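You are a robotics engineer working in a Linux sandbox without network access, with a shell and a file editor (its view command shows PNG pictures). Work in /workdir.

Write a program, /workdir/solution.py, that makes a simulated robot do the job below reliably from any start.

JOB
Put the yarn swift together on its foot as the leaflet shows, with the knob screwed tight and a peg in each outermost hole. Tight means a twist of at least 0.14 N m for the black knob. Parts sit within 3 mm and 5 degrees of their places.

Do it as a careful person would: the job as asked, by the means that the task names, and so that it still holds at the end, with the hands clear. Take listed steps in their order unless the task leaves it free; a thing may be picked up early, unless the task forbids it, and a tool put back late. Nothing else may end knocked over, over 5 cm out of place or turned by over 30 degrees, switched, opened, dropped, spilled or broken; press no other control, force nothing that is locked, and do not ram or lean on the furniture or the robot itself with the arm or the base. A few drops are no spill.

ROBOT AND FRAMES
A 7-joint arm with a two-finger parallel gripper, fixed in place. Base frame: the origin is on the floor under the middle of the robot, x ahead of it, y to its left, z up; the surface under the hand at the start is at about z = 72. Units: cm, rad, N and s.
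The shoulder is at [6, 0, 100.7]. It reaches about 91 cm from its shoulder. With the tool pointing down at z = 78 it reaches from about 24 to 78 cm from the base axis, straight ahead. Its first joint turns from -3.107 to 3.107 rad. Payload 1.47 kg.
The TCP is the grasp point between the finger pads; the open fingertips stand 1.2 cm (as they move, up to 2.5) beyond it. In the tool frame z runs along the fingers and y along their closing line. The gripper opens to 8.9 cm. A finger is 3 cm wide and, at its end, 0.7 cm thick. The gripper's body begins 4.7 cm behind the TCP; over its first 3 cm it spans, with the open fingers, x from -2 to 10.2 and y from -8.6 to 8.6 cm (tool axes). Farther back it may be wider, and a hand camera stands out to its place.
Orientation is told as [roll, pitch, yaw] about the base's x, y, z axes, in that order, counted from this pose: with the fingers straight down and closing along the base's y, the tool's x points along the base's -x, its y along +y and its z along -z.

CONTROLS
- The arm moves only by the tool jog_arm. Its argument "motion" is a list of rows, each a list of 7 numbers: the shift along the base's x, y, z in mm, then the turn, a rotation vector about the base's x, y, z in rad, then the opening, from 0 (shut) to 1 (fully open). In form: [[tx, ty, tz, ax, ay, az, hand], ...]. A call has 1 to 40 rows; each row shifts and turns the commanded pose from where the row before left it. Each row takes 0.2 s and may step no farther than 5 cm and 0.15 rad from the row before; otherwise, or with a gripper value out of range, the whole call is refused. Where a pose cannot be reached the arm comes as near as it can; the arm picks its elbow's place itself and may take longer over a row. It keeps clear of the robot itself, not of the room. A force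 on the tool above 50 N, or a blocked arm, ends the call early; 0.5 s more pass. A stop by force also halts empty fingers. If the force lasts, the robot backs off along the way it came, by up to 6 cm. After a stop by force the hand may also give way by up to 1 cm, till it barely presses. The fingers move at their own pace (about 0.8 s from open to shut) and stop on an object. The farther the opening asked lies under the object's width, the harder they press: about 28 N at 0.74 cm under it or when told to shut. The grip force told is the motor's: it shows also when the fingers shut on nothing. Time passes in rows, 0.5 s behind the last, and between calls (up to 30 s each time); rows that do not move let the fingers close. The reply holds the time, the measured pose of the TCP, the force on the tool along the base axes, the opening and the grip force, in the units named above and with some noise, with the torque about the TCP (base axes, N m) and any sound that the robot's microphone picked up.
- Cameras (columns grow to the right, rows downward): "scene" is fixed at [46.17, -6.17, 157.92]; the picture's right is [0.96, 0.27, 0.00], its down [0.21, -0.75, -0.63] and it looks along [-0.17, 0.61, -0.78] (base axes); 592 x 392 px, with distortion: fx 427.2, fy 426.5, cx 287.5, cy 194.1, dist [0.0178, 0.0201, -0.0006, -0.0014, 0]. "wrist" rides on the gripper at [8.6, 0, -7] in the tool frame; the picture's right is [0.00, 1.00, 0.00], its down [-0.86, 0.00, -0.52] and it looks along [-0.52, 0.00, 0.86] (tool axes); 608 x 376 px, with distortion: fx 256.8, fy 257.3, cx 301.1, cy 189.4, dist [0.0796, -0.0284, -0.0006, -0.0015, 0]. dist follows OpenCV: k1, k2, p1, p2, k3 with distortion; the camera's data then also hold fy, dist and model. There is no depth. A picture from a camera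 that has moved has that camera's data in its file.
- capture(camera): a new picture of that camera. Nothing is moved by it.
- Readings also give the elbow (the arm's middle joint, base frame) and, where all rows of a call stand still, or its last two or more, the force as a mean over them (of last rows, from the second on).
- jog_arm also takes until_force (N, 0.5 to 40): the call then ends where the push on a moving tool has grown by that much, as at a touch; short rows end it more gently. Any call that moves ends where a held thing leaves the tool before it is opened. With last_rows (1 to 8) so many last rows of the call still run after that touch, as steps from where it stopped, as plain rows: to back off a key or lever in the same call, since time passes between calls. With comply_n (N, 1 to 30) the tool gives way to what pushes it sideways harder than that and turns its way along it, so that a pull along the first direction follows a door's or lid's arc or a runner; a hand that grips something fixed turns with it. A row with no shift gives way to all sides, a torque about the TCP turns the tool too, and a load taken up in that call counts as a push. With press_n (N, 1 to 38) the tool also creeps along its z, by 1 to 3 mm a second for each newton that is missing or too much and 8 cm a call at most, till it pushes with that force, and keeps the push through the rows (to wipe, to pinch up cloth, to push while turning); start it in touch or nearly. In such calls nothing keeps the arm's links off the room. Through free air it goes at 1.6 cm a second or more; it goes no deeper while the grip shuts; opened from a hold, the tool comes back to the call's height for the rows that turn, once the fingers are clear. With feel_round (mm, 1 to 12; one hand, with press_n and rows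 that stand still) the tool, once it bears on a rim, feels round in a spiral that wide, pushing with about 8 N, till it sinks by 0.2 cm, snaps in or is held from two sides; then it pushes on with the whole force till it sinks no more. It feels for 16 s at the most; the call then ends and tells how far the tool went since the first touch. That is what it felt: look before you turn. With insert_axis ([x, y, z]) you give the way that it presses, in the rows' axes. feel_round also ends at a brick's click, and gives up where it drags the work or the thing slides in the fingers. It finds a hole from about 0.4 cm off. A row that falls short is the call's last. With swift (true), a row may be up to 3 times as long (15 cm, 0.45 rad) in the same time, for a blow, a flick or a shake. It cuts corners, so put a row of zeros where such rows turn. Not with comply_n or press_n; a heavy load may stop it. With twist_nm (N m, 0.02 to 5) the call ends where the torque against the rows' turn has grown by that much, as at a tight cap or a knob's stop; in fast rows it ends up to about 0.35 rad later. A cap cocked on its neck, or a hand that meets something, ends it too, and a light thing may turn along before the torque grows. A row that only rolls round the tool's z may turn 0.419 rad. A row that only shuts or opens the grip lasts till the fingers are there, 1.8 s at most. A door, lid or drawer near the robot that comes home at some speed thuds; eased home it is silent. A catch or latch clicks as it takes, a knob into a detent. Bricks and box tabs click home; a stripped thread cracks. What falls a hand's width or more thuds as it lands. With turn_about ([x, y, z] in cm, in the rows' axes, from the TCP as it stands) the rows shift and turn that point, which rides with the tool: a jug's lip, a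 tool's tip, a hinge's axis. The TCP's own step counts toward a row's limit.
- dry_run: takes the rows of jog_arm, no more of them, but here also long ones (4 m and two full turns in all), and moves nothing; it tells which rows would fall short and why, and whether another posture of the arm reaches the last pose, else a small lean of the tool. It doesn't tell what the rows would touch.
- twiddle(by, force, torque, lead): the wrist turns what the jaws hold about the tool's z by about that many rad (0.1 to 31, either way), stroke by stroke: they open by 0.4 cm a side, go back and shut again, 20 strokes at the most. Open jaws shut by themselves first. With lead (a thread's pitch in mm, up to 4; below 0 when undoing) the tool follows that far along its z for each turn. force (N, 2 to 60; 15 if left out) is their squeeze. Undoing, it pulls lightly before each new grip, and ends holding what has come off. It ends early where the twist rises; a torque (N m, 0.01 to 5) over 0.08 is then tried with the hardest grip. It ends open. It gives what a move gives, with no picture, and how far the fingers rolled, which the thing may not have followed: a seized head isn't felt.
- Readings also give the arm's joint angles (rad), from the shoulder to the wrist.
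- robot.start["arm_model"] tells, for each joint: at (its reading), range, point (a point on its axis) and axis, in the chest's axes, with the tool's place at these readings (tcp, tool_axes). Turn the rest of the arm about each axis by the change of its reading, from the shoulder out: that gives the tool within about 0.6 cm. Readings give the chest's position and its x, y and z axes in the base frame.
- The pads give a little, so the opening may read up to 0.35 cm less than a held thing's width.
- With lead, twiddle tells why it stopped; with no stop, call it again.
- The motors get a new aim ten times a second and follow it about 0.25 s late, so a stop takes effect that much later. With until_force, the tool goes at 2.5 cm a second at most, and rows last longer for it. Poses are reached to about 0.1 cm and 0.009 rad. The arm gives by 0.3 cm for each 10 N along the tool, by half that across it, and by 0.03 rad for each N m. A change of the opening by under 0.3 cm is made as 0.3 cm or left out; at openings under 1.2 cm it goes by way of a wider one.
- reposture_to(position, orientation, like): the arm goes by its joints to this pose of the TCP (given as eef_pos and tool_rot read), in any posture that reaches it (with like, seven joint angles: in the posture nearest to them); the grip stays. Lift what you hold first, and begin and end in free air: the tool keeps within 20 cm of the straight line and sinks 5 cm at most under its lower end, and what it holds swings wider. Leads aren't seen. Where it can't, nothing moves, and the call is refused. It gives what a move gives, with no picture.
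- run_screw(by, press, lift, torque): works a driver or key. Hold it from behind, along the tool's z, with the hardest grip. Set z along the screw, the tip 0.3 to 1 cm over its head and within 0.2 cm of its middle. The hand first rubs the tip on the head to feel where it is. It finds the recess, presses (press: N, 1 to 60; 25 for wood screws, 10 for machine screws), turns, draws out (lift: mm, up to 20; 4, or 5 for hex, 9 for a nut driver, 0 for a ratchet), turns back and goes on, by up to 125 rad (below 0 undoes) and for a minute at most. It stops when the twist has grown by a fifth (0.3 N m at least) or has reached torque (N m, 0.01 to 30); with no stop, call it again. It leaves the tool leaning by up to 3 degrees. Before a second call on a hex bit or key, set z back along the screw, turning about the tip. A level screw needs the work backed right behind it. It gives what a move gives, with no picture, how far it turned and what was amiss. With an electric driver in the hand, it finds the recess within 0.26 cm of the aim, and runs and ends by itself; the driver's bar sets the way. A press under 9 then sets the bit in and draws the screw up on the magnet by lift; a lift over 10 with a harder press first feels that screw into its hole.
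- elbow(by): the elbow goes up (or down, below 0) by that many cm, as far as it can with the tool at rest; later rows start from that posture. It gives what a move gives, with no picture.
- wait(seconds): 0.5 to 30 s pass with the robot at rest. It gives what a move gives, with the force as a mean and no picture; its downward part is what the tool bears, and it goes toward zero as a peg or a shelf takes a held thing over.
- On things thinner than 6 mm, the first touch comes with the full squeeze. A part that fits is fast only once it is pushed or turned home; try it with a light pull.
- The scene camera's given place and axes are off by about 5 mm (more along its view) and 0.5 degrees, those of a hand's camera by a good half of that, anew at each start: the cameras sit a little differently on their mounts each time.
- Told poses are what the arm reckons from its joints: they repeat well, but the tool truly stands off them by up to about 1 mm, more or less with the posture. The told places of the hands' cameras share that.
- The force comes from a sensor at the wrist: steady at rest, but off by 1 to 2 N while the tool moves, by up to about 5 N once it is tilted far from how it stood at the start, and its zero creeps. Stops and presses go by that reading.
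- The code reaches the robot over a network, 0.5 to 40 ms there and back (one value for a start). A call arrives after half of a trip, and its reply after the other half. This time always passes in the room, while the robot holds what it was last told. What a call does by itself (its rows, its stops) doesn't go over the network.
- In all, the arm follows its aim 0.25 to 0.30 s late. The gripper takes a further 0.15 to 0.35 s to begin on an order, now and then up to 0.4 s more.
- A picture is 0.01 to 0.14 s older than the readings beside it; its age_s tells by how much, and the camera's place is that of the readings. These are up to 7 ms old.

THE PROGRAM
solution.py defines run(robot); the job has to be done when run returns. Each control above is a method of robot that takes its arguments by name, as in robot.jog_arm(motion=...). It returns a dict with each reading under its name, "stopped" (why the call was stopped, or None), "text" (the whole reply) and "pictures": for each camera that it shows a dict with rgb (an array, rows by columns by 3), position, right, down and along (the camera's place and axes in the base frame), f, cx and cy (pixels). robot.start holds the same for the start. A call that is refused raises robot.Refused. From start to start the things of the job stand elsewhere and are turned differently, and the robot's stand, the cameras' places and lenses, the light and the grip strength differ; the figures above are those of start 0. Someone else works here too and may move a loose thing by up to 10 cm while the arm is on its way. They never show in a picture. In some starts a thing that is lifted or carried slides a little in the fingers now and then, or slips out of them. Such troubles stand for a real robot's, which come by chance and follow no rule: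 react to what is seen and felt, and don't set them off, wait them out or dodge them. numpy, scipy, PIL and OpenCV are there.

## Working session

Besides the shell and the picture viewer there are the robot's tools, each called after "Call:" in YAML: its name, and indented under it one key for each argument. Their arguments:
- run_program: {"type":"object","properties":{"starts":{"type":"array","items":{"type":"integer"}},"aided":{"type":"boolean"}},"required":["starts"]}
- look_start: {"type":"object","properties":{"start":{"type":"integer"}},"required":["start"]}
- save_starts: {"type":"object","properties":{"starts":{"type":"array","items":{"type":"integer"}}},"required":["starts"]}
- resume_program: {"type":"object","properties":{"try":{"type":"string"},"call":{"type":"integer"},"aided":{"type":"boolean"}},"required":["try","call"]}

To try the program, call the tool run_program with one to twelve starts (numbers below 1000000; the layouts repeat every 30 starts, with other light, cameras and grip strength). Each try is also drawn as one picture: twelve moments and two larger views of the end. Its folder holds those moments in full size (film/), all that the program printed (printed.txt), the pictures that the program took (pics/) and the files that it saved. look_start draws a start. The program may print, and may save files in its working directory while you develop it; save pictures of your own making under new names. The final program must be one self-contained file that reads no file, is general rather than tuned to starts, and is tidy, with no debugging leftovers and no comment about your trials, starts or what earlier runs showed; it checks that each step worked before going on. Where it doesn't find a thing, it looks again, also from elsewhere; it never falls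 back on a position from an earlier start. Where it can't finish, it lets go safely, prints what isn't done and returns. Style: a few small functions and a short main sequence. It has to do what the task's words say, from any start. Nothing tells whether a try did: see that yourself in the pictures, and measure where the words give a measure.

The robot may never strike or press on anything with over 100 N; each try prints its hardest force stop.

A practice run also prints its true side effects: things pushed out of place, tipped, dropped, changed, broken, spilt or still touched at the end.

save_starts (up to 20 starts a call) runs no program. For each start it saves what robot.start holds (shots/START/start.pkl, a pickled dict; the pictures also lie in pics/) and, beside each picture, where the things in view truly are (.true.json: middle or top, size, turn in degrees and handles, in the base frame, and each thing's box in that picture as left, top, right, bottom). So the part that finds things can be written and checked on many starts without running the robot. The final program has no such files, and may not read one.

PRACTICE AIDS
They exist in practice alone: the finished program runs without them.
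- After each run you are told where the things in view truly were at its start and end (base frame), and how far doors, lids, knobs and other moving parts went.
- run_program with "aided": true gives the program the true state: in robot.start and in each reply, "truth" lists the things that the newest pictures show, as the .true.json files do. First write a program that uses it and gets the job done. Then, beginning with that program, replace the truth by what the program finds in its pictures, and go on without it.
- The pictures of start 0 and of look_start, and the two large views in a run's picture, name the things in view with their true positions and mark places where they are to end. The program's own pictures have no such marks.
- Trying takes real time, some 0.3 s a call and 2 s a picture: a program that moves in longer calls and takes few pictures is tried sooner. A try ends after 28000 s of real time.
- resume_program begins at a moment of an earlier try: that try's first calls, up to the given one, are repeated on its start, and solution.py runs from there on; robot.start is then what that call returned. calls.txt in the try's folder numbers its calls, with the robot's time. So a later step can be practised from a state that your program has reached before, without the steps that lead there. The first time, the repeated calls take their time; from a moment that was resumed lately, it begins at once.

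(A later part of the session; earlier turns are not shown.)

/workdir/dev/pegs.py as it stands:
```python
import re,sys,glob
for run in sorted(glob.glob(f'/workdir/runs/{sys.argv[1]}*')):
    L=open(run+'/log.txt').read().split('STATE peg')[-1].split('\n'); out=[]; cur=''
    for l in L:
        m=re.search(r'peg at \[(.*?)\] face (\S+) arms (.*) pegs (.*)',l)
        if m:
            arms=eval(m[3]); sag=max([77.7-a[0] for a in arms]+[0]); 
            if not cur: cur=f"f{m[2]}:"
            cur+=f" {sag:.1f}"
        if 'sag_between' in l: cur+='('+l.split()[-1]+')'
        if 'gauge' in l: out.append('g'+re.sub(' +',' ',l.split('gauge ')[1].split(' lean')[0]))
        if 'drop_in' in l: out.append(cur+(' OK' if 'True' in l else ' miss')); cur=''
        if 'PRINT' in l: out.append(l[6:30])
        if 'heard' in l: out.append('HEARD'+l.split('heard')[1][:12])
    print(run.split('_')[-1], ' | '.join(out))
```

```bash
cd /workdir && cat src/g_*.py
```

```text
# ------------------------------------------------------------------ taking and fitting parts

IN_HAND = {"washer": [0.3, 0.3, 0.3, 0, 0, 0], "knob": [0.3, 0.3, 0.1, 0, 0, 0], "peg": [0.1, 0.05, 0.2, 0.05, 0.05, 0],
           **dict.fromkeys(ARMS, [0.5, 0.05, 0.4, 0, 0.07, 0.005])}
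PEG_AS_GRIPPED = [0.08, 0.06, 0.02, 0.03, 0.03, 0]
# Heights above its seat: where a part meets its mate, and under which it has passed every edge.
ENTRY = {"washer": 3.5, "dark": 3.0, "pale": 2.1, "knob": 1.1, "peg": TENON}
CLEAR = {"washer": 0.8, "dark": 0.6, "pale": 0.5}
PEG_STAGES = (0.55, 0.85, 1.25)
# Offsets to try, with x toward the camera.
SEARCH = [np.zeros(3)] * 2 + [radius * heading(a) for radius, count in ((0.08, 2), (0.16, 6), (0.32, 12))
                              for a in np.linspace(0, 2 * np.pi, count, endpoint=False)]


def approach(hand, bench, part, seats=None):
    """Measure a loose part from both sides and check it from just above. Returns the grip and that last picture."""
    grip = best_grip(bench, part, seats)[1]
    if grip is None:
        raise Trouble(f"no room to take the {part.kind}")
    views = [look_from(hand, bench, grip.raised(10).nudged([0, side, 0, 0, 0, 0])) for side in (-7, 7)]
    part.pose, share = measure_loose(part.kind, part.pose, views, 0.6)
    grip = best_grip(bench, part, seats)[1]
    if share < 0.4 or grip is None:
        raise Trouble(f"the {part.kind} is not where it was")
    hand.opening = HOLD[part.kind][2]
    travel(hand, bench, grip.raised(4.5))
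    view = hand.look()
    if measure(part.kind, part.pose, [view], 0.1 * np.array(ON_TABLE[part.kind]), 0.3)[1] < 0.35:
        raise Trouble(f"the {part.kind} has moved")
    return grip, view


def pick(hand, bench, part, seats=None):
    """Take a loose part and lift it off."""
    if hand.lower(approach(hand, bench, part, seats)[0], force=5.0, step=0.3):
        raise Trouble(f"the fingers met something at the {part.kind}")
    hand.open_to(0.0)
    if abs(hand.width - WIDTH[part.kind]) > 0.35:
        hand.open_to(HOLD[part.kind][2])
        raise Trouble(f"the fingers missed the {part.kind}")
    bench.loose.remove(part)
    hand.load = in_fingers(hand.pose, part)
    hand.as_gripped, hand.taken_from = hand.load.pose, hand.held
    hand.move(hand.pose.raised(3.0), step=1.0)


def upper_side(view, arm):
    """Where the face that belongs on top points, of an arm on its side. The dark arm's notch is in that face."""
    upper_edge = np.array([[[x, ARM_WIDTH / 2, z] for x in np.arange(-3.0, 3.1, 0.4)] for z in (0.45, 1.35)])
    colours = view.read(view.rgb, view.project(arm.pose.place(upper_edge)))
    wood = np.median(colours[:, [0, 1, 2, -3, -2, -1]], axis=1, keepdims=True)
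    cut = np.linalg.norm(colours[:, 6:10] - wood, axis=2).mean(1)
    return arm.pose.axes[:, 2] * (1 if (cut[1] > cut[0]) == (arm.kind == "dark") else -1)


def tip_over(hand, bench, arm):
    """Lay flat an arm that has fallen on its side: roll it over its lower edge, so far that it topples."""
    away = -upper_side(approach(hand, bench, arm)[1], arm)
    edge = flat(at_height(arm.pose.place(ARM_HEIGHT / 2 * UP) + ARM_HEIGHT / 2 * away, TABLE), bearing(away))
    grips = [tool([-ARM_HEIGHT / 2, along, 1.6 + fingertip(ARM_HEIGHT)], side * np.pi / 2)
             for along in (-5, 5, -10, 10, -14, 14) for side in (-1, 1)]
    ways = [[edge.nudged([0, 0, 0.2 * roll, 0, roll, 0]) @ grip for roll in np.linspace(0, 0.8, 5)] for grip in grips]
    way = best_way(bench, hand.opening, bench.obstacles(but=arm), ways)
    travel(hand, bench, way[0].raised(3.0))
    if hand.lower(way[0]):
        raise Trouble(f"the fingers met something at the {arm.kind}")
    hand.open_to(0.0)
    if abs(hand.width - ARM_HEIGHT) < 0.35:
        hand.follow(way, 0.3, until_force=8.0)
    hand.open_to(hand.width + 0.9)
    hand.move(hand.pose.nudged([0, 0, -3.0, 0, 0, 0]), step=0.3)


def sight_load(hand, view):
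    """Measure how the part sits in the fingers, where it may have slid."""
    kind = hand.load.kind
    fits = [measure(kind, guess, [view], IN_HAND[kind], 0.7) for guess in (hand.pose @ hand.as_gripped, hand.held)]
    pose, share = max(fits, key=lambda fit: round(fit[1], 1))
    if share > 0.3:
        hand.load.pose = hand.pose.inverse() @ pose


def held_peg(hand, view):
    """Where the peg in the fingers is: as it was gripped, as it was last seen, or else slid far up."""
    gripped, views = hand.pose @ hand.as_gripped, [view.whole()]
    fits = [measure("peg", gripped, views, IN_HAND["peg"], 0.7)]
    if fits[0][1] < 0.8:
        fits.append(measure("peg", hand.held, views, IN_HAND["peg"], 0.4))
        for x, up in product((-1, 0, 1), range(1, 6)):
            pose, share = measure("peg", gripped.nudged([x, 0, up, 0, 0, 0]), views, IN_HAND["peg"], 0.7)
            fits.append((pose, share - 0.15))
    return max(fits, key=lambda fit: fit[1])[0]


def sight_seat(hand, bench, seat):
    """Hold the load over its seat and measure both in one picture. Returns the seat's place in the room."""
    travel(hand, bench, (bench.cross @ seat @ hand.load.pose.inverse()).raised(HOVER[hand.load.kind]))
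    view = hand.look()
    sight_load(hand, view)
    sight_cross(bench, [view])
    return bench.cross @ seat


def check_peg(hand, view):
    """A peg that has slid in the fingers cannot be aimed, for the camera does not tell how low it hangs."""
    seen = hand.pose.inverse() @ held_peg(hand, view)
    if np.linalg.norm(seen.at - hand.as_gripped.at) > 0.28:
        hand.load.pose = seen
        raise Trouble("the peg has slid in the fingers")


def look_down_hole(hand, bench, seat):
    """A picture from where the held peg hangs over its seat, but does not cover the hole."""
    hover = (seat @ hand.load.pose.inverse()).raised(HOVER["peg"])
    travel(hand, bench, Pose(hover.at - 1.2 * heading(tool_angles(hover)[0]), hover.axes))
    return hand.look()


def centred_on_hole(view, seat):
    hole = centre_hole(view, seat.at + TENON * UP, np.eye(3))
    return Pose(hole - TENON * UP, seat.axes) if apart(hole, seat.at) < 0.5 else seat


def sight_hole(hand, bench, seat):
    """As sight_seat, for a peg. The aim is a shade outward, where the arm's yielding helps the peg in."""
    view = look_down_hole(hand, bench, bench.cross @ seat)
    check_peg(hand, view)
    pose, share = measure("peg", hand.pose @ hand.as_gripped, [view.whole()], PEG_AS_GRIPPED, 0.4)
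    if share > 0.3:
        seen = hand.pose.inverse() @ pose
        hand.load.pose = Pose(seen.at + (hand.as_gripped.at - seen.at) * [0.5, 0, 0.5], seen.axes)
    sight_cross(bench, [view], near_hub=False)
    hole = centred_on_hole(view, bench.cross @ seat)
    return Pose(hole.at + 0.02 * heading(bearing(hole.at - bench.cross.at)), hole.axes)


def let_go(hand):
    hand.open_to(HOLD[hand.load.kind][2])


def sink(hand, goal):
    """Lower the load until it is at goal or gets no farther. Returns how high above goal it stays."""
    height = hand.held.at[2] - goal.at[2]
    for _ in range(4):
        before, touched = height, hand.lower(hand.pose.raised(-height), force=3.0)
        height = hand.held.at[2] - goal.at[2]
        if not touched or not 0.15 < height < before - 0.15:
            break
    return height


def slip_on(hand, goal):
    """Slide the washer or an arm down the spindle, which has a step in it."""
    kind = hand.load.kind
    for _ in range(3):
        height = sink(hand, goal)
        if not CLEAR[kind] < height < ENTRY[kind] - 0.5:
            return height < CLEAR[kind]
        hand.feel_round(1.5)
    return False


def set_on_thread(hand, goal):
    """Lower the knob over the spindle's tip. Caught on top of that, it stays 4 mm higher."""
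    highest = KNOB_ON_THREAD + 0.2 - goal.at[2]
    if sink(hand, goal) > highest:
        hand.feel_round(3.0)
    return sink(hand, goal) < highest and hand.is_held()


def guide_in(hand, goal, hub):
    """Lower a peg in stages, watching the arm under it. That yields to the least push, and tosses pegs out if it springs back."""
    arm, level = flat(hub, bearing(goal.at - hub)), hand.look_past_peg()
    check_peg(hand, level)
    for depth in PEG_STAGES:
        hand.lower(hand.pose.raised(CROSS_TOP - depth - hand.held.at[2]), force=2.5, step=0.08)
        sag = sag_between(level, hand.look_past_peg(), arm)
        if sag > 0.2 and depth < PEG_STAGES[-1]:
            return False
    if sag > 0.1:
        hand.move(hand.pose.raised(sag), step=0.05)
    return True


def insert(hand, bench, seats):
    """Carry the load to the best of its seats and lower it in, trying round about if it misses."""
    kind, seat = hand.load.kind, best_seat(bench, hand.load, seats)[1]
    for offset in SEARCH[:3] if kind == "knob" else SEARCH:
        goal = (sight_hole if kind == "peg" else sight_seat)(hand, bench, seat)
        goal.at += flat(0 * UP, tool_angles(hand.pose)[0]).place(offset)
        hand.bring(goal.raised(ENTRY[kind] + 0.4))
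        lower_in = {"knob": set_on_thread, "peg": partial(guide_in, hub=bench.cross.at)}.get(kind, slip_on)
        if lower_in(hand, goal):
            let_go(hand)
            return
        hand.move(hand.pose.raised(goal.at[2] + ENTRY[kind] + 0.6 - hand.held.at[2]), step=0.1)
    raise Trouble(f"the {kind} does not find its seat")


def tighten(hand, bench):
    """Screw the knob down from straight above until the twist rises."""
    knob = Part("knob", flat(at_height(bench.cross.at, KNOB_ON_THREAD)))
    grip = grip_at(knob, tool_angles(hand.pose)[0], 0.0)
    hand.move(grip, step=0.5)
    hand.move(grip)
    for _ in range(5):
        hand.order("twiddle", by=15.0, force=15.0, torque=TIGHT, lead=1.25)
        hand.opening = HOLD["knob"][2]
        if hand.width < WIDTH["knob"] - 0.7:
            raise Trouble("the knob is not on the spindle")
        if "torque asked" in (hand.reading["stopped"] or ""):
            return
    raise Stuck("the knob does not come tight")


def is_filled(bench, hole):
    return any(apart(hole, peg.pose.at) < 1 for peg in of_kind(bench.fitted, "peg"))


def next_hole(bench):
    """An empty outermost hole: opposite a lone peg, so that the cross stays level, and the one by the block last."""
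    holes = PLACES["peg"]
    last = np.argmin(apart(bench.cross.place(holes), np.mean(bench.sockets, axis=0)))
    filled = [is_filled(bench, hole) for hole in holes]
    empty = [k for k in (last + np.array([1, 3, 2, 0])) % 4 if not filled[k]]
    return holes[max(empty, key=lambda k: filled[(k + 2) % 4])]


def fit(hand, bench, kind):
    """Take a part of a kind and set it in; or else make one ready to be taken."""
    ready = [part for part in of_kind(bench.loose, kind) if not part.pose.is_fallen]
    first = ready[0] if ready else max(of_kind(bench.loose, kind), key=lambda part: best_grip(bench, part)[0])
    if (kind == "knob" or kind == "peg" and not ready) and uncover(hand, bench, first):
        return
    if not ready:
        return (stand_up if kind == "peg" else tip_over)(hand, bench, first)
    seats = seats_at(kind, next_hole(bench) if kind == "peg" else PLACES[kind][0])
    pick(hand, bench, max(ready, key=lambda part: best_grip(bench, part, seats)[0]), seats)
    insert(hand, bench, seats)
    if kind == "knob":
        tighten(hand, bench)


def cross_merit(bench, angle, wanted):
    """How well a cross at this angle keeps clear of the pegs and the loose arms and lets the hand get at a wanted part."""
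    both = [Part(kind, seats_at(kind, 0 * UP)[0]) for kind in ARMS]
    trial = replace(bench, cross=flat(bench.cross.at, angle), fitted=both + of_kind(bench.fitted, "knob", "peg"),
                    loose=of_kind(bench.loose, "peg", "knob"))
    arms = np.vstack([arm.bulk(trial.cross) for arm in both])
    to_pegs = min([gaps(arms, peg.bulk())[0].min() for peg in upright(bench.loose)], default=9.0)
    to_pale = min([gaps(both[0].bulk(trial.cross), arm.bulk())[0].min() for arm in of_kind(bench.loose, "pale")], default=9.0)
    farthest = apart(trial.cross.place(hole_points("cross")), SHOULDER).max()
    to_wanted = min(best_grip(trial, wanted)[0] / 0.7, gaps(arms, wanted.bulk())[0].min() / 2) if wanted else 1.0
    return min(to_pegs / 3, to_pale / 1.5, to_wanted, 1.0) + 0.01 * to_pegs - 0.02 * (farthest - apart(bench.foot.at, SHOULDER) - 12)


def best_cross(bench, knob):
    return max((cross_merit(bench, angle, knob), angle) for angle in np.radians(np.arange(0, 180, 7.5)))


def swing_cross(hand, bench, angle):
    """Turn the cross, which spins freely, with an arm between the open fingers."""
    hand.opening = HOLD["pale"][2]
    play = np.sign(angle - bench.cross.angle) * (hand.opening - ARM_WIDTH) / 2 / HOLES[-2]
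    angles, obstacles = np.linspace(bench.cross.angle, angle + play, 8), replace(bench, fitted=[]).obstacles()
    bare = [bearing(hole) for hole in PLACES["peg"] if not is_filled(bench, hole)]
    ways = [[tool(bench.cross.at + HOLES[-2] * heading(a + arm) + (0.5 + fingertip(hand.opening)) * UP, a + arm + flip) for a in angles]
            for arm in bare for flip in (0, np.pi)]
    way = best_way(bench, hand.opening, obstacles, ways)
    travel(hand, bench, way[0].raised(3.0))
    if hand.lower(way[0]) or hand.follow(way, 0.3, until_force=5.0):
        raise Trouble("the cross does not turn")
    bench.cross = flat(bench.cross.at, angle)


def uncover(hand, bench, part):
    """Swing the cross if it keeps the hand from a part, but past no standing peg. Returns whether it was swung."""
    now = bench.cross.angle
    angles = [now]
    if cross_merit(bench, now, part) < 0.5:
        for side in (-1, 1):
            angles += takewhile(lambda angle: cross_merit(bench, angle, None) > 0.4, now + side * np.radians(np.arange(10, 91, 5)))
    best = max(angles, key=lambda angle: cross_merit(bench, angle, part) - 0.1 * abs(angle - now) - 0.2 * (angle != now))
    if best != now:
        swing_cross(hand, bench, best)
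    return best != now


def free_spot(bench, size, distances):
    """The middle of a patch of bare table of this radius, at one of the distances from the foot, between the cross's arms."""
    spots = [at_height(bench.cross.place(distance * heading(angle)), TABLE) for distance in distances
             for angle in np.radians([a + b for a in (45, 135, 225, 315) for b in (-12, 0, 12)])]
    disc = np.array([size * share * heading(angle) for share in (0.33, 0.67, 1.0) for angle in SPINS[::3]])

    def merit(spot):
        table, seen = np.sum([view.sample(["table"], spot + disc) for view in bench.views], axis=0)
        room = gaps(Part("knob", flat(spot)).bulk(), bench.obstacles())[0].min()
        to_leaflet = -bench.leaflet.local(spot)[0] - size
        return 10 * table.sum() / max(seen.sum(), 1) + 0.3 * min(room, to_leaflet - 1.5, size + 0.5) - 0.02 * apart(spot, SHOULDER)

    return max(spots, key=merit)


def put_in_block(hand, bench, socket):
    for _ in range(3):
        view = look_down_hole(hand, bench, socket)
        hand.load.pose = hand.pose.inverse() @ held_peg(hand, view)
        hole = centred_on_hole(view, socket)
        hand.bring(hole.raised(TENON + 0.8))
        if sink(hand, hole) > 0.5:
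            hand.feel_round(3.0)
        if hand.held.at[2] < hole.at[2] + 0.5:
            return


def put_down(hand, bench, spot):
    """Set the load down at a pose."""
    if hand.load.kind == "peg" and not spot.is_fallen:
        put_in_block(hand, bench, spot)
    else:
        travel(hand, bench, (spot @ hand.load.pose.inverse()).raised(3.0))
        sink(hand, spot)
    let_go(hand)


def stand_up(hand, bench, peg):
    """Put a fallen peg back into the block. If the grip is unfit for that, lay it where there is more room."""
    pick(hand, bench, peg)
    grip, spot = hand.load.pose.inverse(), free_spot(bench, 8.0, range(22, 29, 2))
    as_it_lay = flat(at_height(peg.pose.place(PEG_LENGTH / 2 * UP), TABLE)).inverse() @ hand.taken_from
    stood = [Part("peg", flat(socket, spin)) for socket in bench.sockets for spin in SPINS]
    laid = [Part("peg", flat(spot, spin) @ as_it_lay) for spin in SPINS]
    standing = [[peg.pose @ grip, peg.pose.raised(HOVER["peg"]) @ grip] for peg in stood if not bench.covers(peg)]
    lying = [[peg.pose @ grip, grip_at(peg, *slant)] for peg in laid if not bench.covers(peg) for slant in slants(peg)]
    put_down(hand, bench, best_way(bench, HOLD["peg"][2], bench.obstacles(), standing, lying)[0] @ hand.load.pose)


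def move_aside(hand, bench, part):
    pick(hand, bench, part)
    put_down(hand, bench, Pose(free_spot(bench, 4.5, range(11, 20, 2)), hand.held.axes))


def free_hand(hand, bench):
    """Put back what the hand still holds, or else lower it until it bears on something; then draw the hand up."""
    with suppress(Trouble):
        if hand.load:
            put_down(hand, bench, hand.taken_from)
    with suppress(Trouble):
        if hand.load:
            sink(hand, flat(at_height(hand.held.at, TABLE)))
            let_go(hand)
    hand.follow([hand.pose.raised(4.0)], step=1.0)


def attempt(step, hand, bench, what):
    """Run a step, and leave the hand empty and clear whatever comes of it."""
    try:
        step(hand, bench, what)
    except Trouble as trouble:
        print(f"{trouble}; looking again")
    finally:
        free_hand(hand, bench)


def lay_out_cross(hand, bench):
    """Choose how the cross is to stand; move the knob aside if it would be in the way."""
    best_merit, best_angle = best_cross(bench, None)
    for _ in range(3):
        knob = of_kind(bench.loose, "knob")[0]
        merit, angle = best_cross(bench, knob)
        if merit > min(0.8, best_merit - 0.1):
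            break
        bench.cross = flat(bench.cross.at, best_angle)
        attempt(move_aside, hand, bench, knob)
        survey(hand, bench)
    bench.cross = flat(bench.cross.at, angle)


def fit_all(hand, bench, kind):
    """Fit the parts of a kind until the pictures show them seated."""
    for _ in range(4 * KIT[kind] + 4):
        attempt(fit, hand, bench, kind)
        survey(hand, bench, kind)
        if len(of_kind(bench.fitted, kind)) == KIT[kind]:
            return
    raise Stuck(f"the {kind} does not go into its place")


def run(robot):
    hand, to_fit = Hand(robot), list(KIT)
    try:
        bench = get_bearings(hand)
        survey(hand, bench)
        for kind in KIT:
            if kind == "dark":
                lay_out_cross(hand, bench)
            fit_all(hand, bench, kind)
            to_fit.remove(kind)
        print("The swift is put together.")
    except (Stuck, Trouble) as cause:
        print(f"Not done: {', '.join(to_fit)} ({cause})")
```

```bash
cd /workdir && cat dev/hook.py tmp/wraps.py dev/build.sh dev/p.sh dev/l.sh dev/sum.sh; python dev/pegs.py 076
```

```text
# ---- practice only: logging
import pickle as _pk, time as _tm, traceback as _tb
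Pose.tilt = property(lambda s: np.arccos(np.clip(s.axes[2, 2], -1, 1)))
_LOG = open('log.txt', 'w'); _PICS = []; _S = {'truth': {}, 'n': 0}
np.set_printoptions(suppress=True, linewidth=220, precision=2)
def _log(*a): print(*a, file=_LOG, flush=True)
class _Rec:
    def __init__(s, r): s.r = r; s.start = r.start; s.Refused = r.Refused; s.last = r.start
    def __getattr__(s, name):
        def call(**k):
            r = getattr(s.r, name)(**k); _S['n'] += 1
            if name == 'capture':
                p = r['pictures'][k['camera']]; h = _S.get('hand')
                _PICS.append(dict(pic={**p, 'rgb': cv2.imencode('.png', p['rgb'])[1]}, reading={a: b for a, b in s.last.items() if a not in ('pictures', 'text')}, truth=r.get('truth'), n=_S['n'], mount=h.mount.copy(),
                                  load=None if h.load is None else (h.load.kind, h.load.pose.at.copy(), h.load.pose.axes.copy())))
                _S['truth'] = r.get('truth') or []
                _log(f"  [{_S['n']}] pic {len(_PICS) - 1}", s.last['eef_pos'], s.last['tool_rot'])
            else:
                s.last = r; extra = [l for l in r['text'].split('\n') if l.startswith('heard')]
                if r['stopped'] or extra or name != 'jog_arm' or k.get('until_force') or k.get('press_n'):
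                    _log(f"  [{_S['n']}] {name} t={r['clock']}", r['eef_pos'], 'F', r['contact_force'], 'w', r['gripper_width'], (r['stopped'] or '').replace('the force on the tool changed by as much as was asked', 'TOUCH').split('; the commanded')[0][:110], extra or '', r.get('fingers rolled', ''), r.get('the tool went since the first touch', ''))
            return r
        return call
_NAME = {'washer': 'brass washer', 'knob': 'black knob', 'dark': 'dark swift arm', 'pale': 'pale swift arm', 'peg': 'swift peg', 'cross': 'dark swift arm'}
_MID = {'washer': .25, 'knob': 1.0, 'dark': .9, 'pale': .9, 'peg': 5.0, 'cross': .9}
def _vs(kind, pose):
    T = [t for t in _S['truth'] if t['name'] == _NAME.get(kind) and 'yaw' in t]
    if not T: return ''
    c = pose.place([0, 0, _MID[kind]]); t = min(T, key=lambda t: np.linalg.norm(c - t['centre']))
    a = '' if kind in SHAPE else f" dyaw {np.degrees(wrapped(pose.angle - np.radians(t['yaw'] + 90), np.pi)):.1f}"
    return f"| err {c - t['centre']}{a} truetilt {t['tilt']}"
def _wrap(name, show):
    f = globals()[name]
    def g(*a, **k):
        if show is None: _log(name, *[x for x in a if isinstance(x, str)], *[x.kind for x in a if isinstance(x, Part)])
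        r = f(*a, **k)
        if show and not (name == 'measure' and _S.get('quiet')): _log('   ', name, show(r, *a, **k))
        return r
    globals()[name] = g
_wrap('measure', lambda r, kind, pose, views, *a: f"{kind} {r[0].at} ang {np.degrees(r[0].angle):.1f} tilt {np.degrees(r[0].tilt):.1f} moved {r[0].at - pose.at} share {r[1]:.2f} views {len(views)} {_vs(kind, r[0])}")
_wrap('calibrate', lambda r, *a: r)
_wrap('best_cross', lambda r, *a: np.round(r, 2))
_wrap('find_cross', lambda r, *a: np.degrees(r))
_wrap('is_seated', lambda r, b, p: f'{r} {p.kind}')
for _n in ('survey', 'tip_over', 'stand_up', 'pick', 'insert', 'tighten', 'put_down'): _wrap(_n, None)
_sight = sight
def sight(kind, *a):
    _S['quiet'] = True; r = _sight(kind, *a); _S['quiet'] = False
    _log('    sight', kind, *[f"{p.pose.at} {_vs(kind, p.pose)[5:].split('truetilt')[0]};" for p in r]); return r
_init = Hand.__init__
def _hinit(s, r): _init(s, r); _S['hand'] = s
Hand.__init__ = _hinit
_lg = let_go
def let_go(hand): _log('    let_go', hand.load.kind, hand.held.at, 'F', hand.reading['contact_force']); _lg(hand)
_di = guide_in
def guide_in(hand, goal, hub):
    look = hand.look_past_peg
    def spy():
        v = look(); T = [t for t in _S['truth'] if 'yaw' in t]
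        _log('      peg at', hand.held.at - goal.at, 'face', round(np.degrees(wrapped(tool_angles(hand.pose)[0] - bearing(goal.at - hub)))), 'arms', [t['foot_top_z'] for t in T if 'arm' in t['name']], 'pegs', [(t['centre'][2], t['tilt']) for t in T if t['name'] == 'swift peg' and t['centre'][2] != 77.5]); return v
    hand.look_past_peg = spy; r = _di(hand, goal, hub); del hand.look_past_peg; _log('    drop_in', r); return r
_wrap('sag_between', lambda r, *a: f'{r:.2f}')
_wrap('centred_on_hole', lambda r, view, seat: f'{r.at} shift {r.at - seat.at} {r is seat}')
_wrap('sight_hole', lambda r, hand, bench, seat: f"{r.at} shift {r.at - (bench.cross @ seat).at}")
_wrap('sight_seat', lambda r, hand, bench, seat: f"{r.at} shift {r.at - (bench.cross @ seat).at}")
_fa = fit_all
def fit_all(hand, bench, kind): _pk.dump((hand.mount, _dump(bench)), open(f"state_{kind}.pkl", 'wb')); _log('STATE', kind, _S['n']); _fa(hand, bench, kind)
def _dump(b): d = lambda p: (p.at, p.axes); return d(b.foot), d(b.cross), d(b.leaflet), [(p.kind, d(p.pose)) for p in b.loose], [(p.kind, d(p.pose)) for p in b.fitted]
def _load(robot, path):
    hand = Hand(robot); hand.mount, s = _pk.load(open(path, 'rb'))
    b = Bench(*[Pose(*x) for x in s[:3]], *[[Part(k, Pose(*x)) for k, x in l if k != 'block'] for l in s[3:]]); b.sockets = [p.pose.at for p in upright(b.loose)]
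    return hand, b
_run = run; _print = print
def print(*a, **k):
    _print(*a, **k)
    if 'file' not in k: _log('PRINT', *a)
def run(robot):
    t0 = _tm.time()
    try: _run(_Rec(robot))
    except Exception: _log(_tb.format_exc()); raise
    finally:
        _pk.dump(_PICS, open('pics.pkl', 'wb')); _log('real', round(_tm.time() - t0), 'cpu', round(_tm.process_time()), 'calls', _S['n'], 'pics', len(_PICS))
_wrap('swing_cross', lambda r, hand, bench, angle: np.degrees(angle))

_wrap('best_way', lambda r, *a: (r[0].at, tool_angles(r[0])))
_ap = approach
def approach(hand, bench, part, seats=None):
    r = _ap(hand, bench, part, seats)
    if part.pose.is_fallen: _log('    grip', np.round(rating(bench, r[0], 2.8, bench.obstacles(but=part)), 2), 'lean', np.round(tool_angles(r[0])[1], 1), 'h', np.round(part.pose.local(r[0].at)[2], 1))
    return r
#!/bin/bash
cd /workdir; cat src/*.py > solution.py
if [ "$1" != final ]; then cat dev/hook.py $2 >> solution.py; fi
python -m py_compile solution.py && wc -l solution.py
#!/bin/bash
# dev/p.sh RUN: the story of the pegs in short
sed -n '/STATE peg/,$p' /workdir/runs/$1/log.txt | grep 'PRINT\|^stand_up\|swing_cross\|  grip \|best_way\|thud\|DROPPED\|drop_in\|sight peg\|let_go peg.* 7[2-7]\.[0-9 ]*\] F\|Error\|stopped' | sed 's/stopped in row [0-9]*: //; s/  */ /g; s/jog_arm //; s/array//g' | uniq | cut -c1-${W:-150} | head -${2:-60}
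#!/bin/bash
# dev/l.sh RUN FROM-PATTERN [lines]
sed -n "/$2/,\$p" /workdir/runs/$1/log.txt | grep -v 'measure foot\|find_cross' | sed 's/stopped in row [0-9]*: //; s/  */ /g; s/jog_arm //' | cut -c1-${W:-170} | head -${3:-60}
#!/bin/bash
cd /workdir; date; python dev/pegs.py $1 | sed 's/ 0.0 0.0(/(/g; s/ 0.0(/(/g; s/The swift is put togethe/DONE/; s/([-0-9.]*)([-0-9.]*) OK//g; s/the peg has slid in the /slid/g'; python dev/leaf.py $1
for r in runs/$1_*; do echo -n "${r##*start}:$(sed -n '/STATE washer/,/STATE peg/p' $r/log.txt | grep '^pick\|sight_seat\|sank\|swing_cross\|put_down' | sed 's/^pick \(.\).*/ \1/; s/.*sight_seat.*/./; s/.*sank.*/f/; s/.*swing_cross.*/ SWING/; s/put_down/P/' | tr -d '\n') | "; done; echo
start186 the knob has moved; look | Not done: knob, peg (not
start189 f-90: 0.0 0.0(-0.02) 0.0(-0.03) 0.0(-0.06) OK | f90: 0.0 0.0(-0.02) 0.0(-0.01) 0.0(0.04) OK | f-90: 0.0 0.0(-0.01) 0.0(-0.02) 0.0(-0.04) OK | f90: 0.0 0.0(0.00) 0.0(-0.00) 0.0(0.01) OK | The swift is put togethe
start190 the peg has slid in the  | f-90: 0.0 0.0(-0.03) 0.0(0.02) 0.0(0.03) OK | f90: 0.0 0.0(0.02) 0.0(0.04) 0.0(0.01) OK | f-90: 0.0 0.0(0.06) 0.0(0.13) 0.0(0.13) OK | f70: 0.0 0.0(0.04) 0.0(0.12) 0.0(0.05) OK | The swift is put togethe
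start191 f80: 0.0 0.0(0.08) 0.0(0.10) 0.0(0.11) OK | f-90: 0.0 0.0(0.03) 0.0(0.00) 0.0(0.04) OK | f-90: 0.0 0.0(-0.04) 0.0(-0.05) 0.0(-0.05) OK | f90: 0.0 0.0(0.01) 0.0(-0.01) 0.0(-0.05) OK | The swift is put togethe
start192 f-60: 0.0 0.0(0.02) 0.0(0.04) 0.0(-0.02) OK | f90: 0.0 0.0(-0.01) 0.0(-0.03) 0.0(-0.05) OK | f-90: 0.0 0.0(-0.04) 0.0(0.02) 0.0(0.01) OK | f90: 0.0 0.0(-0.05) 0.0(0.08) 0.0(0.02) OK | The swift is put togethe
start193 f90: 0.0 0.0(-0.01) 0.0(-0.02) 0.0(0.00) OK | f-90: 0.0 0.0(-0.05) 0.0(-0.04) 0.0(-0.01) OK | f-90: 0.0 0.0(-0.03) 0.0(-0.05) 0.0(-0.04) OK | f90: 0.0 0.0(0.03) 0.0(-0.00) 0.0(-0.00) OK | The swift is put togethe
start194 f-90: 0.0 0.0(-0.01) 0.0(-0.04) 0.0(-0.00) OK | f90: 0.0 0.0(-0.02) 0.0(-0.00) 0.0(0.01) OK | f-90: 0.0 0.0(0.18) 0.0(0.12) 0.0(0.16) OK | HEARD: thud']   | f-90: 0.0 0.0(0.00) 0.0(0.02) 0.0(0.01) OK | f90: 0.0 0.0(0.04) 0.0(0.05) 0.0(0.02) OK | no room to take the peg; | no room to take the peg; | the peg is not where it  | the peg is not where it  | the peg is not where it  | no room to take the peg; | the peg is not where it  | no room to take the peg; | the peg is not where it  | no room to take the peg; | the peg is not where it  | no room to take the peg; | no room to take the peg; | Not done: peg (the peg d
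start217 HEARD: thud']   | a part slipped out of th | f90: 0.0 0.0(0.03) 0.0(-0.01) 0.0(0.04) OK | the peg has slid in the  | f-90: 0.0 0.0(-0.02) 0.0(-0.01) 0.1(0.09) OK | f-90: 0.0 0.0(0.05) 0.0(0.09) 0.0(0.10) OK | no room to take the peg; | no room to take the peg; | no room to take the peg; | no room to take the peg; | no room to take the peg; | no room to take the peg; | no room to take the peg; | no room to take the peg; | no room to take the peg; | no room to take the peg; | no room to take the peg; | no room to take the peg; | no room to take the peg; | no room to take the peg; | no room to take the peg; | Not done: peg (the peg d
start222 the peg has slid in the  | f-60: 0.0 0.0 0.0 0.0 0.0(0.08) 0.0 0.0(0.00) 0.0 0.0(0.07) OK | f90: 0.0 0.0(-0.01) 0.0(-0.01) 0.0(0.05) OK | f-90: 0.0 0.0(0.02) 0.0(0.04) 0.0(0.03) OK | the peg has slid in the  | f90: 0.0 0.0(0.02) 0.0(0.03) 0.0(0.11) OK | The swift is put togethe
start223 f90: 0.0 0.0(-0.04) 0.0(-0.05) 0.0(0.02) OK | f-90: 0.0 0.0(-0.00) 0.0(-0.02) 0.0(-0.02) OK | f-90: 0.0 0.0(0.03) 0.0(0.04) 0.0(0.06) OK | f90: 0.0 0.0(-0.01) 0.0(0.02) 0.0(0.02) OK | The swift is put togethe
start224 f-90: 0.0 0.0(-0.02) 0.0(0.00) 0.0(0.04) OK | HEARD: thud']   | the peg has slid in the  | f30: 0.0 0.0 0.0 0.6 0.6(0.40) miss | f29: 0.0 0.0(-0.01) 0.0(0.00) 0.0(0.01) OK | f-91: 0.0 0.0(0.06) 0.0(-0.07) 0.0(-0.10) OK | f-90: 0.0 0.6(0.49) miss | f-89: 0.0 0.0(0.02) 0.0(0.04) 0.0(0.02) OK | no room to take the peg; | no room to take the peg; | no room to take the peg; | no room to take the peg; | no room to take the peg; | no room to take the peg; | no room to take the peg; | no room to take the peg; | no room to take the peg; | no room to take the peg; | no room to take the peg; | no room to take the peg; | no room to take the peg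; | no room to take the peg; | no room to take the peg; | Not done: peg (the peg d
start241 f-80: 0.0 0.0(0.04) 0.0(0.05) 0.0(0.07) OK | f90: 0.0 0.0(0.02) 0.0(-0.02) 0.0(-0.00) OK | f-90: 0.0 0.0(-0.02) 0.0(-0.01) 0.0(0.07) OK | f50: 0.0 0.2(-0.20) 0.0(-0.01) 0.0(0.04) OK | The swift is put togethe
```

```bash
cd /workdir && grep -n 'thud' runs/076_start194/log.txt runs/076_start217/log.txt runs/076_start224/log.txt | cut -c1-220; echo; n=$(grep -n thud runs/076_start194/log.txt | head -1 | cut -d: -f1); sed -n "$((n-28)),$((n+12))p" runs/076_start194/log.txt | sed 's/  */ /g' | cut -c1-200
```

```text
runs/076_start194/log.txt:273:  [229] jog_arm t=640.7 [34.74, 28.72, 88.48] F [0.5, -0.6, 0.2] w 2.77  ['heard: thud']  
runs/076_start217/log.txt:182:  [167] jog_arm t=537.6 [48.1, 42.99, 92.16] F [0.2, 0.0, 0.0] w 0.0 stopped in row 20: the held thing left the tool ['heard: thud']  
runs/076_start224/log.txt:189:  [167] jog_arm t=550.3 [40.16, 51.18, 92.26] F [0.2, -0.2, -0.7] w 2.84  ['heard: thud']  

 measure peg [69.89 35.16 72.5 ] ang 0.0 tilt 0.0 moved [-0.02 0. 0. ] share 0.93 views 2 | err [-0.01 0.06 0. ] truetilt 0
 [207] pic 61 [69.62, 35.47, 86.98] [0.004, 0.599, 2.445]
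 measure peg [69.89 35.14 72.5 ] ang 0.0 tilt 0.0 moved [-0. -0.02 0. ] share 0.83 views 1 | err [-0.01 0.04 0. ] truetilt 0
 [208] jog_arm t=602.9 [69.61, 35.44, 82.51] F [0.3, -0.8, 0.3] w 2.84 
insert
 [212] pic 62 [35.3, 27.49, 92.04] [0.002, 0.6, -1.042]
 measure peg [35.05 27.86 82. ] ang -59.8 tilt 0.2 moved [-0.06 0.01 -0.02] share 0.90 views 1 | err [-0.04 0.08 -0.1 ] truetilt 0
 measure peg [35.04 27.87 82.02] ang -59.8 tilt 0.2 moved [-0.07 0.02 -0. ] share 0.82 views 1 | err [-0.04 0.08 -0.08] truetilt 0
 measure cross [48.5 37.21 77.7 ] ang 120.5 tilt 0.0 moved [ 0.13 -0.05 0. ] share 0.70 views 1 | err [0. 0.11 0. ] truetilt 0
 centred_on_hole [34.48 29.07 78. ] shift [-0.05 0.07 0. ] False
 sight_hole [34.47 29.06 78. ] shift [-0.07 0.06 0. ]
 [221] pic 63 [34.69, 28.71, 89.96] [0.002, 0.6, -1.042]
 peg at [-0.02 0. 1.94] face -90 arms [[77.7, 79.5], [77.7, 79.5]] pegs [(85.0, 0), (83.0, 0), (83.0, 0)]
 measure peg [34.44 29.04 79.95] ang -59.8 tilt 0.4 moved [-0.06 -0.04 0.01] share 0.87 views 1 | err [ 0.04 0.07 -0.05] truetilt 0
 [222] jog_arm t=632.5 [34.7, 28.71, 88.93] F [0.1, -0.9, 0.3] w 1.72 
 [223] pic 64 [34.7, 28.71, 88.93] [0.002, 0.6, -1.042]
 peg at [-0.01 0. 0.91] face -90 arms [[77.7, 79.5], [77.7, 79.5]] pegs [(84.0, 0), (83.0, 0), (83.0, 0)]
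 sag_between 0.18
 [224] jog_arm t=634.8 [34.72, 28.73, 88.64] F [0.0, -0.6, 0.4] w 1.72 
 [225] pic 65 [34.72, 28.73, 88.64] [0.002, 0.6, -1.042]
 peg at [0.01 0.02 0.62] face -90 arms [[77.7, 79.5], [77.7, 79.5]] pegs [(83.7, 0), (83.0, 0), (83.0, 0)]
 sag_between 0.12
 [226] jog_arm t=637.2 [34.72, 28.72, 88.27] F [0.5, -0.8, 0.1] w 1.72 
 [227] pic 66 [34.72, 28.72, 88.27] [0.002, 0.6, -1.042]
 peg at [0.01 0.01 0.25] face -90 arms [[77.7, 79.5], [77.7, 79.5]] pegs [(83.3, 0), (83.0, 0), (83.0, 0)]
 sag_between 0.16
 drop_in True
 let_go peg [34.49 29.09 78.37] F [0.5, -0.8, -0.2]
 [229] jog_arm t=640.7 [34.74, 28.72, 88.48] F [0.5, -0.6, 0.2] w 2.77 ['heard: thud'] 
survey peg
 [232] pic 67 [31.21, 48.36, 105.93] [0.0, 0.005, -0.763]
 [234] pic 68 [47.6, 40.81, 105.98] [-0.003, 0.117, -2.348]
 [236] pic 69 [59.18, 22.59, 106.02] [0.0, 0.002, 2.372]
 find_cross [166.]
 measure foot [48.43 37.16 72. ] ang 0.0 tilt 0.0 moved [ 0.06 -0.1 0. ] share 0.54 views 3 
 measure cross [48.4 37.2 77.7] ang 165.8 tilt 0.0 moved [-0.03 0.04 0. ] share 0.81 views 3 | err [0. 0.1 0. ] truetilt 0
 measure peg [32.67 41.49 78.18] ang 165.8 tilt 0.3 moved [-0.03 0.3 0.18] share 0.08 views 3 | err [-0.02 10.07 10.28] truetilt 90
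 is_seated False peg
 measure peg [44.49 21.12 78.24] ang 165.8 tilt 0.5 moved [ 0.07 -0.38 0.24] share 0.06 views 3 | err [ 11.79 -10.23 10.34] truetilt 90
 is_seated False peg
 measure peg [63.72 32.9 78.07] ang 165.8 tilt 0.3 moved [-0.39 -0.33 0.07] share 0.26 views 3 | err [ 0.33 0.21 -0.43] truetilt 11
```

```bash
cd /workdir && sed -n "168,215p" runs/076_start224/log.txt | sed 's/  */ /g' | cut -c1-200; grep -n '' runs/076_start224/calls.txt | sed -n '160,172p' | cut -c1-200
```

```text
 measure peg [39.23 50.35 82.02] ang -149.6 tilt 0.7 moved [-0. -0.13 0. ] share 0.93 views 1 | err [0.02 0.01 0.02] truetilt 1
 measure cross [48.43 37.19 77.7 ] ang 120.4 tilt 0.0 moved [ 0.08 -0.04 0. ] share 0.80 views 1 | err [ 0.03 -0.01 0. ] truetilt 0
 centred_on_hole [40.23 51.15 78. ] shift [-0. -0.02 0. ] False
 sight_hole [40.22 51.17 78. ] shift [-0.01 -0. 0. ]
 [159] pic 42 [40.18, 51.16, 89.97] [-0.007, 0.101, -2.609]
 peg at [ 0.02 -0.02 1.92] face -90 arms [[77.7, 79.5], [77.7, 79.5]] pegs [(84.9, 0)]
 measure peg [40.27 51.17 79.91] ang -149.4 tilt 0.2 moved [ 0.06 -0.09 -0.01] share 0.93 views 1 | err [ 0.06 -0.02 0.01] truetilt 0
 [160] jog_arm t=541.6 [40.17, 51.17, 89.08] F [-0.1, -0.2, -0.4] w 1.71 
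 [161] pic 43 [40.17, 51.17, 89.08] [-0.007, 0.103, -2.609]
 peg at [ 0.02 -0. 1.03] face -90 arms [[77.7, 79.5], [77.7, 79.5]] pegs [(84.0, 0)]
 sag_between -0.02
 [162] jog_arm t=544.1 [40.17, 51.15, 88.65] F [0.3, -0.3, -0.4] w 1.71 
 [163] pic 44 [40.17, 51.15, 88.65] [-0.007, 0.103, -2.609]
 peg at [ 0.02 -0.02 0.6 ] face -90 arms [[77.7, 79.5], [77.7, 79.5]] pegs [(83.6, 0)]
 sag_between 0.00
 [164] jog_arm t=546.6 [40.11, 51.16, 88.31] F [0.2, -0.2, -0.4] w 1.68 
 [165] pic 45 [40.11, 51.16, 88.31] [-0.007, 0.103, -2.609]
 peg at [-0.04 -0.01 0.26] face -90 arms [[77.7, 79.5], [77.7, 79.5]] pegs [(83.5, 1)]
 sag_between 0.04
 drop_in True
 let_go peg [40.19 51.15 78.26] F [0.2, -0.2, -0.4]
 [167] jog_arm t=550.3 [40.16, 51.18, 92.26] F [0.2, -0.2, -0.7] w 2.84 ['heard: thud'] 
survey peg
 [169] pic 46 [31.13, 48.31, 106.06] [-0.002, 0.005, -0.775]
 [171] pic 47 [47.7, 40.66, 105.94] [0.0, 0.117, -2.34]
 [173] pic 48 [59.19, 22.64, 106.05] [-0.002, 0.0, 2.372]
 find_cross [129.]
 measure foot [48.4 37.15 72. ] ang 0.0 tilt 0.0 moved [ 0.05 -0.08 0. ] share 0.54 views 3 
 measure cross [48.46 37.18 77.7 ] ang 128.8 tilt 0.0 moved [0.06 0.03 0. ] share 0.55 views 3 | err [-0.04 -0.02 0. ] truetilt 0
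 measure peg [38.02 49.76 78.15] ang 128.8 tilt 0.5 moved [-0.28 -0.05 0.15] share 0.08 views 3 | err [-9.94 5.47 10.25] truetilt 90
 is_seated False peg
 measure peg [35.51 27. 77.92] ang 128.8 tilt 0.1 moved [-0.33 -0.03 -0.08] share 0.09 views 3 | err [-12.48 -17.3 10.02] truetilt 90
 is_seated False peg
 measure peg [58.88 24.69 78.14] ang 128.8 tilt 0.4 moved [0.26 0.13 0.14] share 0.13 views 3 | err [-10.65 -5.13 5.64] truetilt 0
 is_seated False peg
 measure peg [61.5 47.41 78.01] ang 128.8 tilt 0.4 moved [0.43 0.06 0.01] share 0.10 views 3 | err [-8.43 12.3 5.51] truetilt 0
 is_seated False peg
 sight peg [52.86 43.08 72.86] [ 0.01 -0. -0.03] ; [69.49 29.83 72.5 ] [-0.01 0.03 0. ] ; [72.4 32.3 72.5] [-0. 0.1 0. ] ; [69.88 35.2 72.5 ] [-0.02 0.1 0. ] ;
pick peg
 [175] pic 49 [65.82, 35.91, 92.54] [-0.003, 0.199, -2.624]
 [177] pic 50 [72.92, 23.69, 92.61] [0.007, 0.197, -2.62]
 measure peg [69.51 29.78 72.5 ] ang 0.0 tilt 0.0 moved [ 0.02 -0.05 0. ] share 0.89 views 2 | err [ 0.01 -0.02 0. ] truetilt 0
 [179] pic 51 [69.4, 29.67, 87.06] [-0.002, 0.199, -2.613]
 measure peg [69.51 29.78 72.5 ] ang 0.0 tilt 0.0 moved [ 0. -0. 0.] share 0.86 views 1 | err [ 0.01 -0.02 0. ] truetilt 0
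 [180] jog_arm t=583.3 [69.37, 29.73, 82.59] F [0.1, -0.1, -0.9] w 2.81 
insert
 [184] pic 52 [60.56, 46.1, 92.1] [-0.002, 0.204, -1.935]
 measure peg [60.57 46.19 82.03] ang -110.8 tilt 0.4 moved [-0. -0.02 0.02] share 0.95 views 1 | err [-0. 0.01 0.03] truetilt 0
160:160 541.6 s jog_arm
161:161 541.6 s capture
162:162 544.1 s jog_arm
163:163 544.2 s capture
164:164 546.6 s jog_arm
165:165 546.6 s capture
166:166 548.3 s jog_arm
167:167 550.3 s jog_arm
168:168 555.5 s jog_arm
169:169 555.5 s capture
170:170 559.7 s jog_arm
171:171 559.7 s capture
172:172 563.9 s jog_arm
```

```bash
cd /workdir && grep -n -A16 '^def guide_in' tmp/src_062/g_steps.py; grep -n 'PEG_STAGES' tmp/src_062/*.py | head -3; grep -n -B1 -A14 '^def insert' tmp/src_062/g_steps.py; cat tmp/lg6.py; cat tmp/resume_peg.py
```

```text
169:def guide_in(hand, goal, hub):
170-    """Lower a peg in stages, watching the arm under it. That yields to the least push, and its swing tosses pegs out."""
171-    arm, level = flat(hub, bearing(goal.at - hub)), hand.look_past_peg()
172-    check_peg(hand, level)
173-    for depth in PEG_STAGES:
174-        hand.lower(hand.pose.raised(CROSS_TOP - depth - hand.held.at[2]), force=2.5, step=0.08)
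175-        if depth < PEG_STAGES[-1] and sag_between(level, hand.look_past_peg(), arm) > 0.2:
176-            return False
177-    return True
178-
179-
180-def insert(hand, bench, seats):
181-    """Carry the load to the best of its seats and lower it in, trying round about if it misses."""
182-    kind, seat = hand.load.kind, best_seat(bench, hand.load, seats)[1]
183-    for offset in SEARCH[:3] if kind == "knob" else SEARCH:
184-        goal = (sight_hole if kind == "peg" else sight_seat)(hand, bench, seat)
185-        goal.at += flat(0 * UP, tool_angles(hand.pose)[0]).place(offset)
tmp/src_062/g_steps.py:11:PEG_STAGES = (0.55, 0.85, 1.3)
tmp/src_062/g_steps.py:173:    for depth in PEG_STAGES:
tmp/src_062/g_steps.py:175:        if depth < PEG_STAGES[-1] and sag_between(level, hand.look_past_peg(), arm) > 0.2:
179-
180:def insert(hand, bench, seats):
181-    """Carry the load to the best of its seats and lower it in, trying round about if it misses."""
182-    kind, seat = hand.load.kind, best_seat(bench, hand.load, seats)[1]
183-    for offset in SEARCH[:3] if kind == "knob" else SEARCH:
184-        goal = (sight_hole if kind == "peg" else sight_seat)(hand, bench, seat)
185-        goal.at += flat(0 * UP, tool_angles(hand.pose)[0]).place(offset)
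186-        hand.bring(goal.raised(ENTRY[kind] + 0.4))
187-        lower_in = {"knob": set_on_thread, "peg": partial(guide_in, hub=bench.cross.at)}.get(kind, slip_on)
188-        if lower_in(hand, goal):
189-            let_go(hand)
190-            return
191-        hand.move(hand.pose.raised(goal.at[2] + ENTRY[kind] + 0.6 - hand.held.at[2]), step=0.1)
192-    raise Trouble(f"the {kind} does not find its seat")
193-
194-
import sys,re; sys.path.insert(0,'dev')
from lib import *
for s in range(210,222):
    run=f'runs/070_start{s}'; st=pickle.load(open(run+'/state_peg.pkl','rb'))[1]
    n=int(re.search(r'STATE peg (\d+)',open(run+'/log.txt').read())[1])
    V=[pv(p,Pose(*st[2])) for p in [p for p in pics(run) if p['n']<=n][-3:]]
    fitted=[Part(k,seats_at(k,PLACES[k][0])[0]) for k in ('washer','dark','pale','knob')]+[Part('peg',flat(h)) for h in PLACES['peg']]
    b=Bench(Pose(*st[0]),Pose(*st[1]),Pose(*st[2]),[],fitted,[x[0] for k,x in st[3] if k=='peg'],V)
    for v in V:
        for arm in of_kind(b.fitted,*ARMS): v.hide((b.cross @ arm.pose).place(BAR[abs(BAR[:, 0]) == ARM_HALF]))
    spot=free_spot(b,8.0,range(22,29,2)); ob=b.obstacles(); out=[]
    for f,l,al in ((0,0,0),(np.pi,0,0),(0,0,-7.6),(np.pi,0,-7.6),(0,.5,0),(np.pi,.5,-7.6)):
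        laid=[Part('peg',flat(spot,a)@IN_STRIP['peg']) for a in SPINS]
        out.append(max(min(rating(b,grip_at(p,bearing(p.pose.axes[:,2])+f,l,al),2.8,ob),rating(b,grip_at(p,*sl),2.8,ob)) for p in laid if not b.covers(p) for sl in slants(p)))
    p=Part('peg',flat(spot)@IN_STRIP['peg']); st_=[]
    for sl in slants(p):
        g=in_fingers(grip_at(p,*sl),p).pose.inverse()
        st_.append(max(min(rating(b,flat(k,a).raised(h)@g,2.8,ob) for h in (0,4)) for k in b.sockets for a in SPINS if not b.covers(Part('peg',flat(k)))))
    print(s,spot,f'r{apart(spot,b.foot.at):.0f} sh{apart(spot,SHOULDER):.0f} leaf{b.leaflet.local(spot)[0]:.0f}',np.array(out),np.array(st_))
def _run(robot):
    hand, bench = _load(robot, '/workdir/tmp/st.pkl')
    survey(hand, bench, 'peg')
    try: fit_all(hand, bench, 'peg')
    except Stuck as s: print(s)
```

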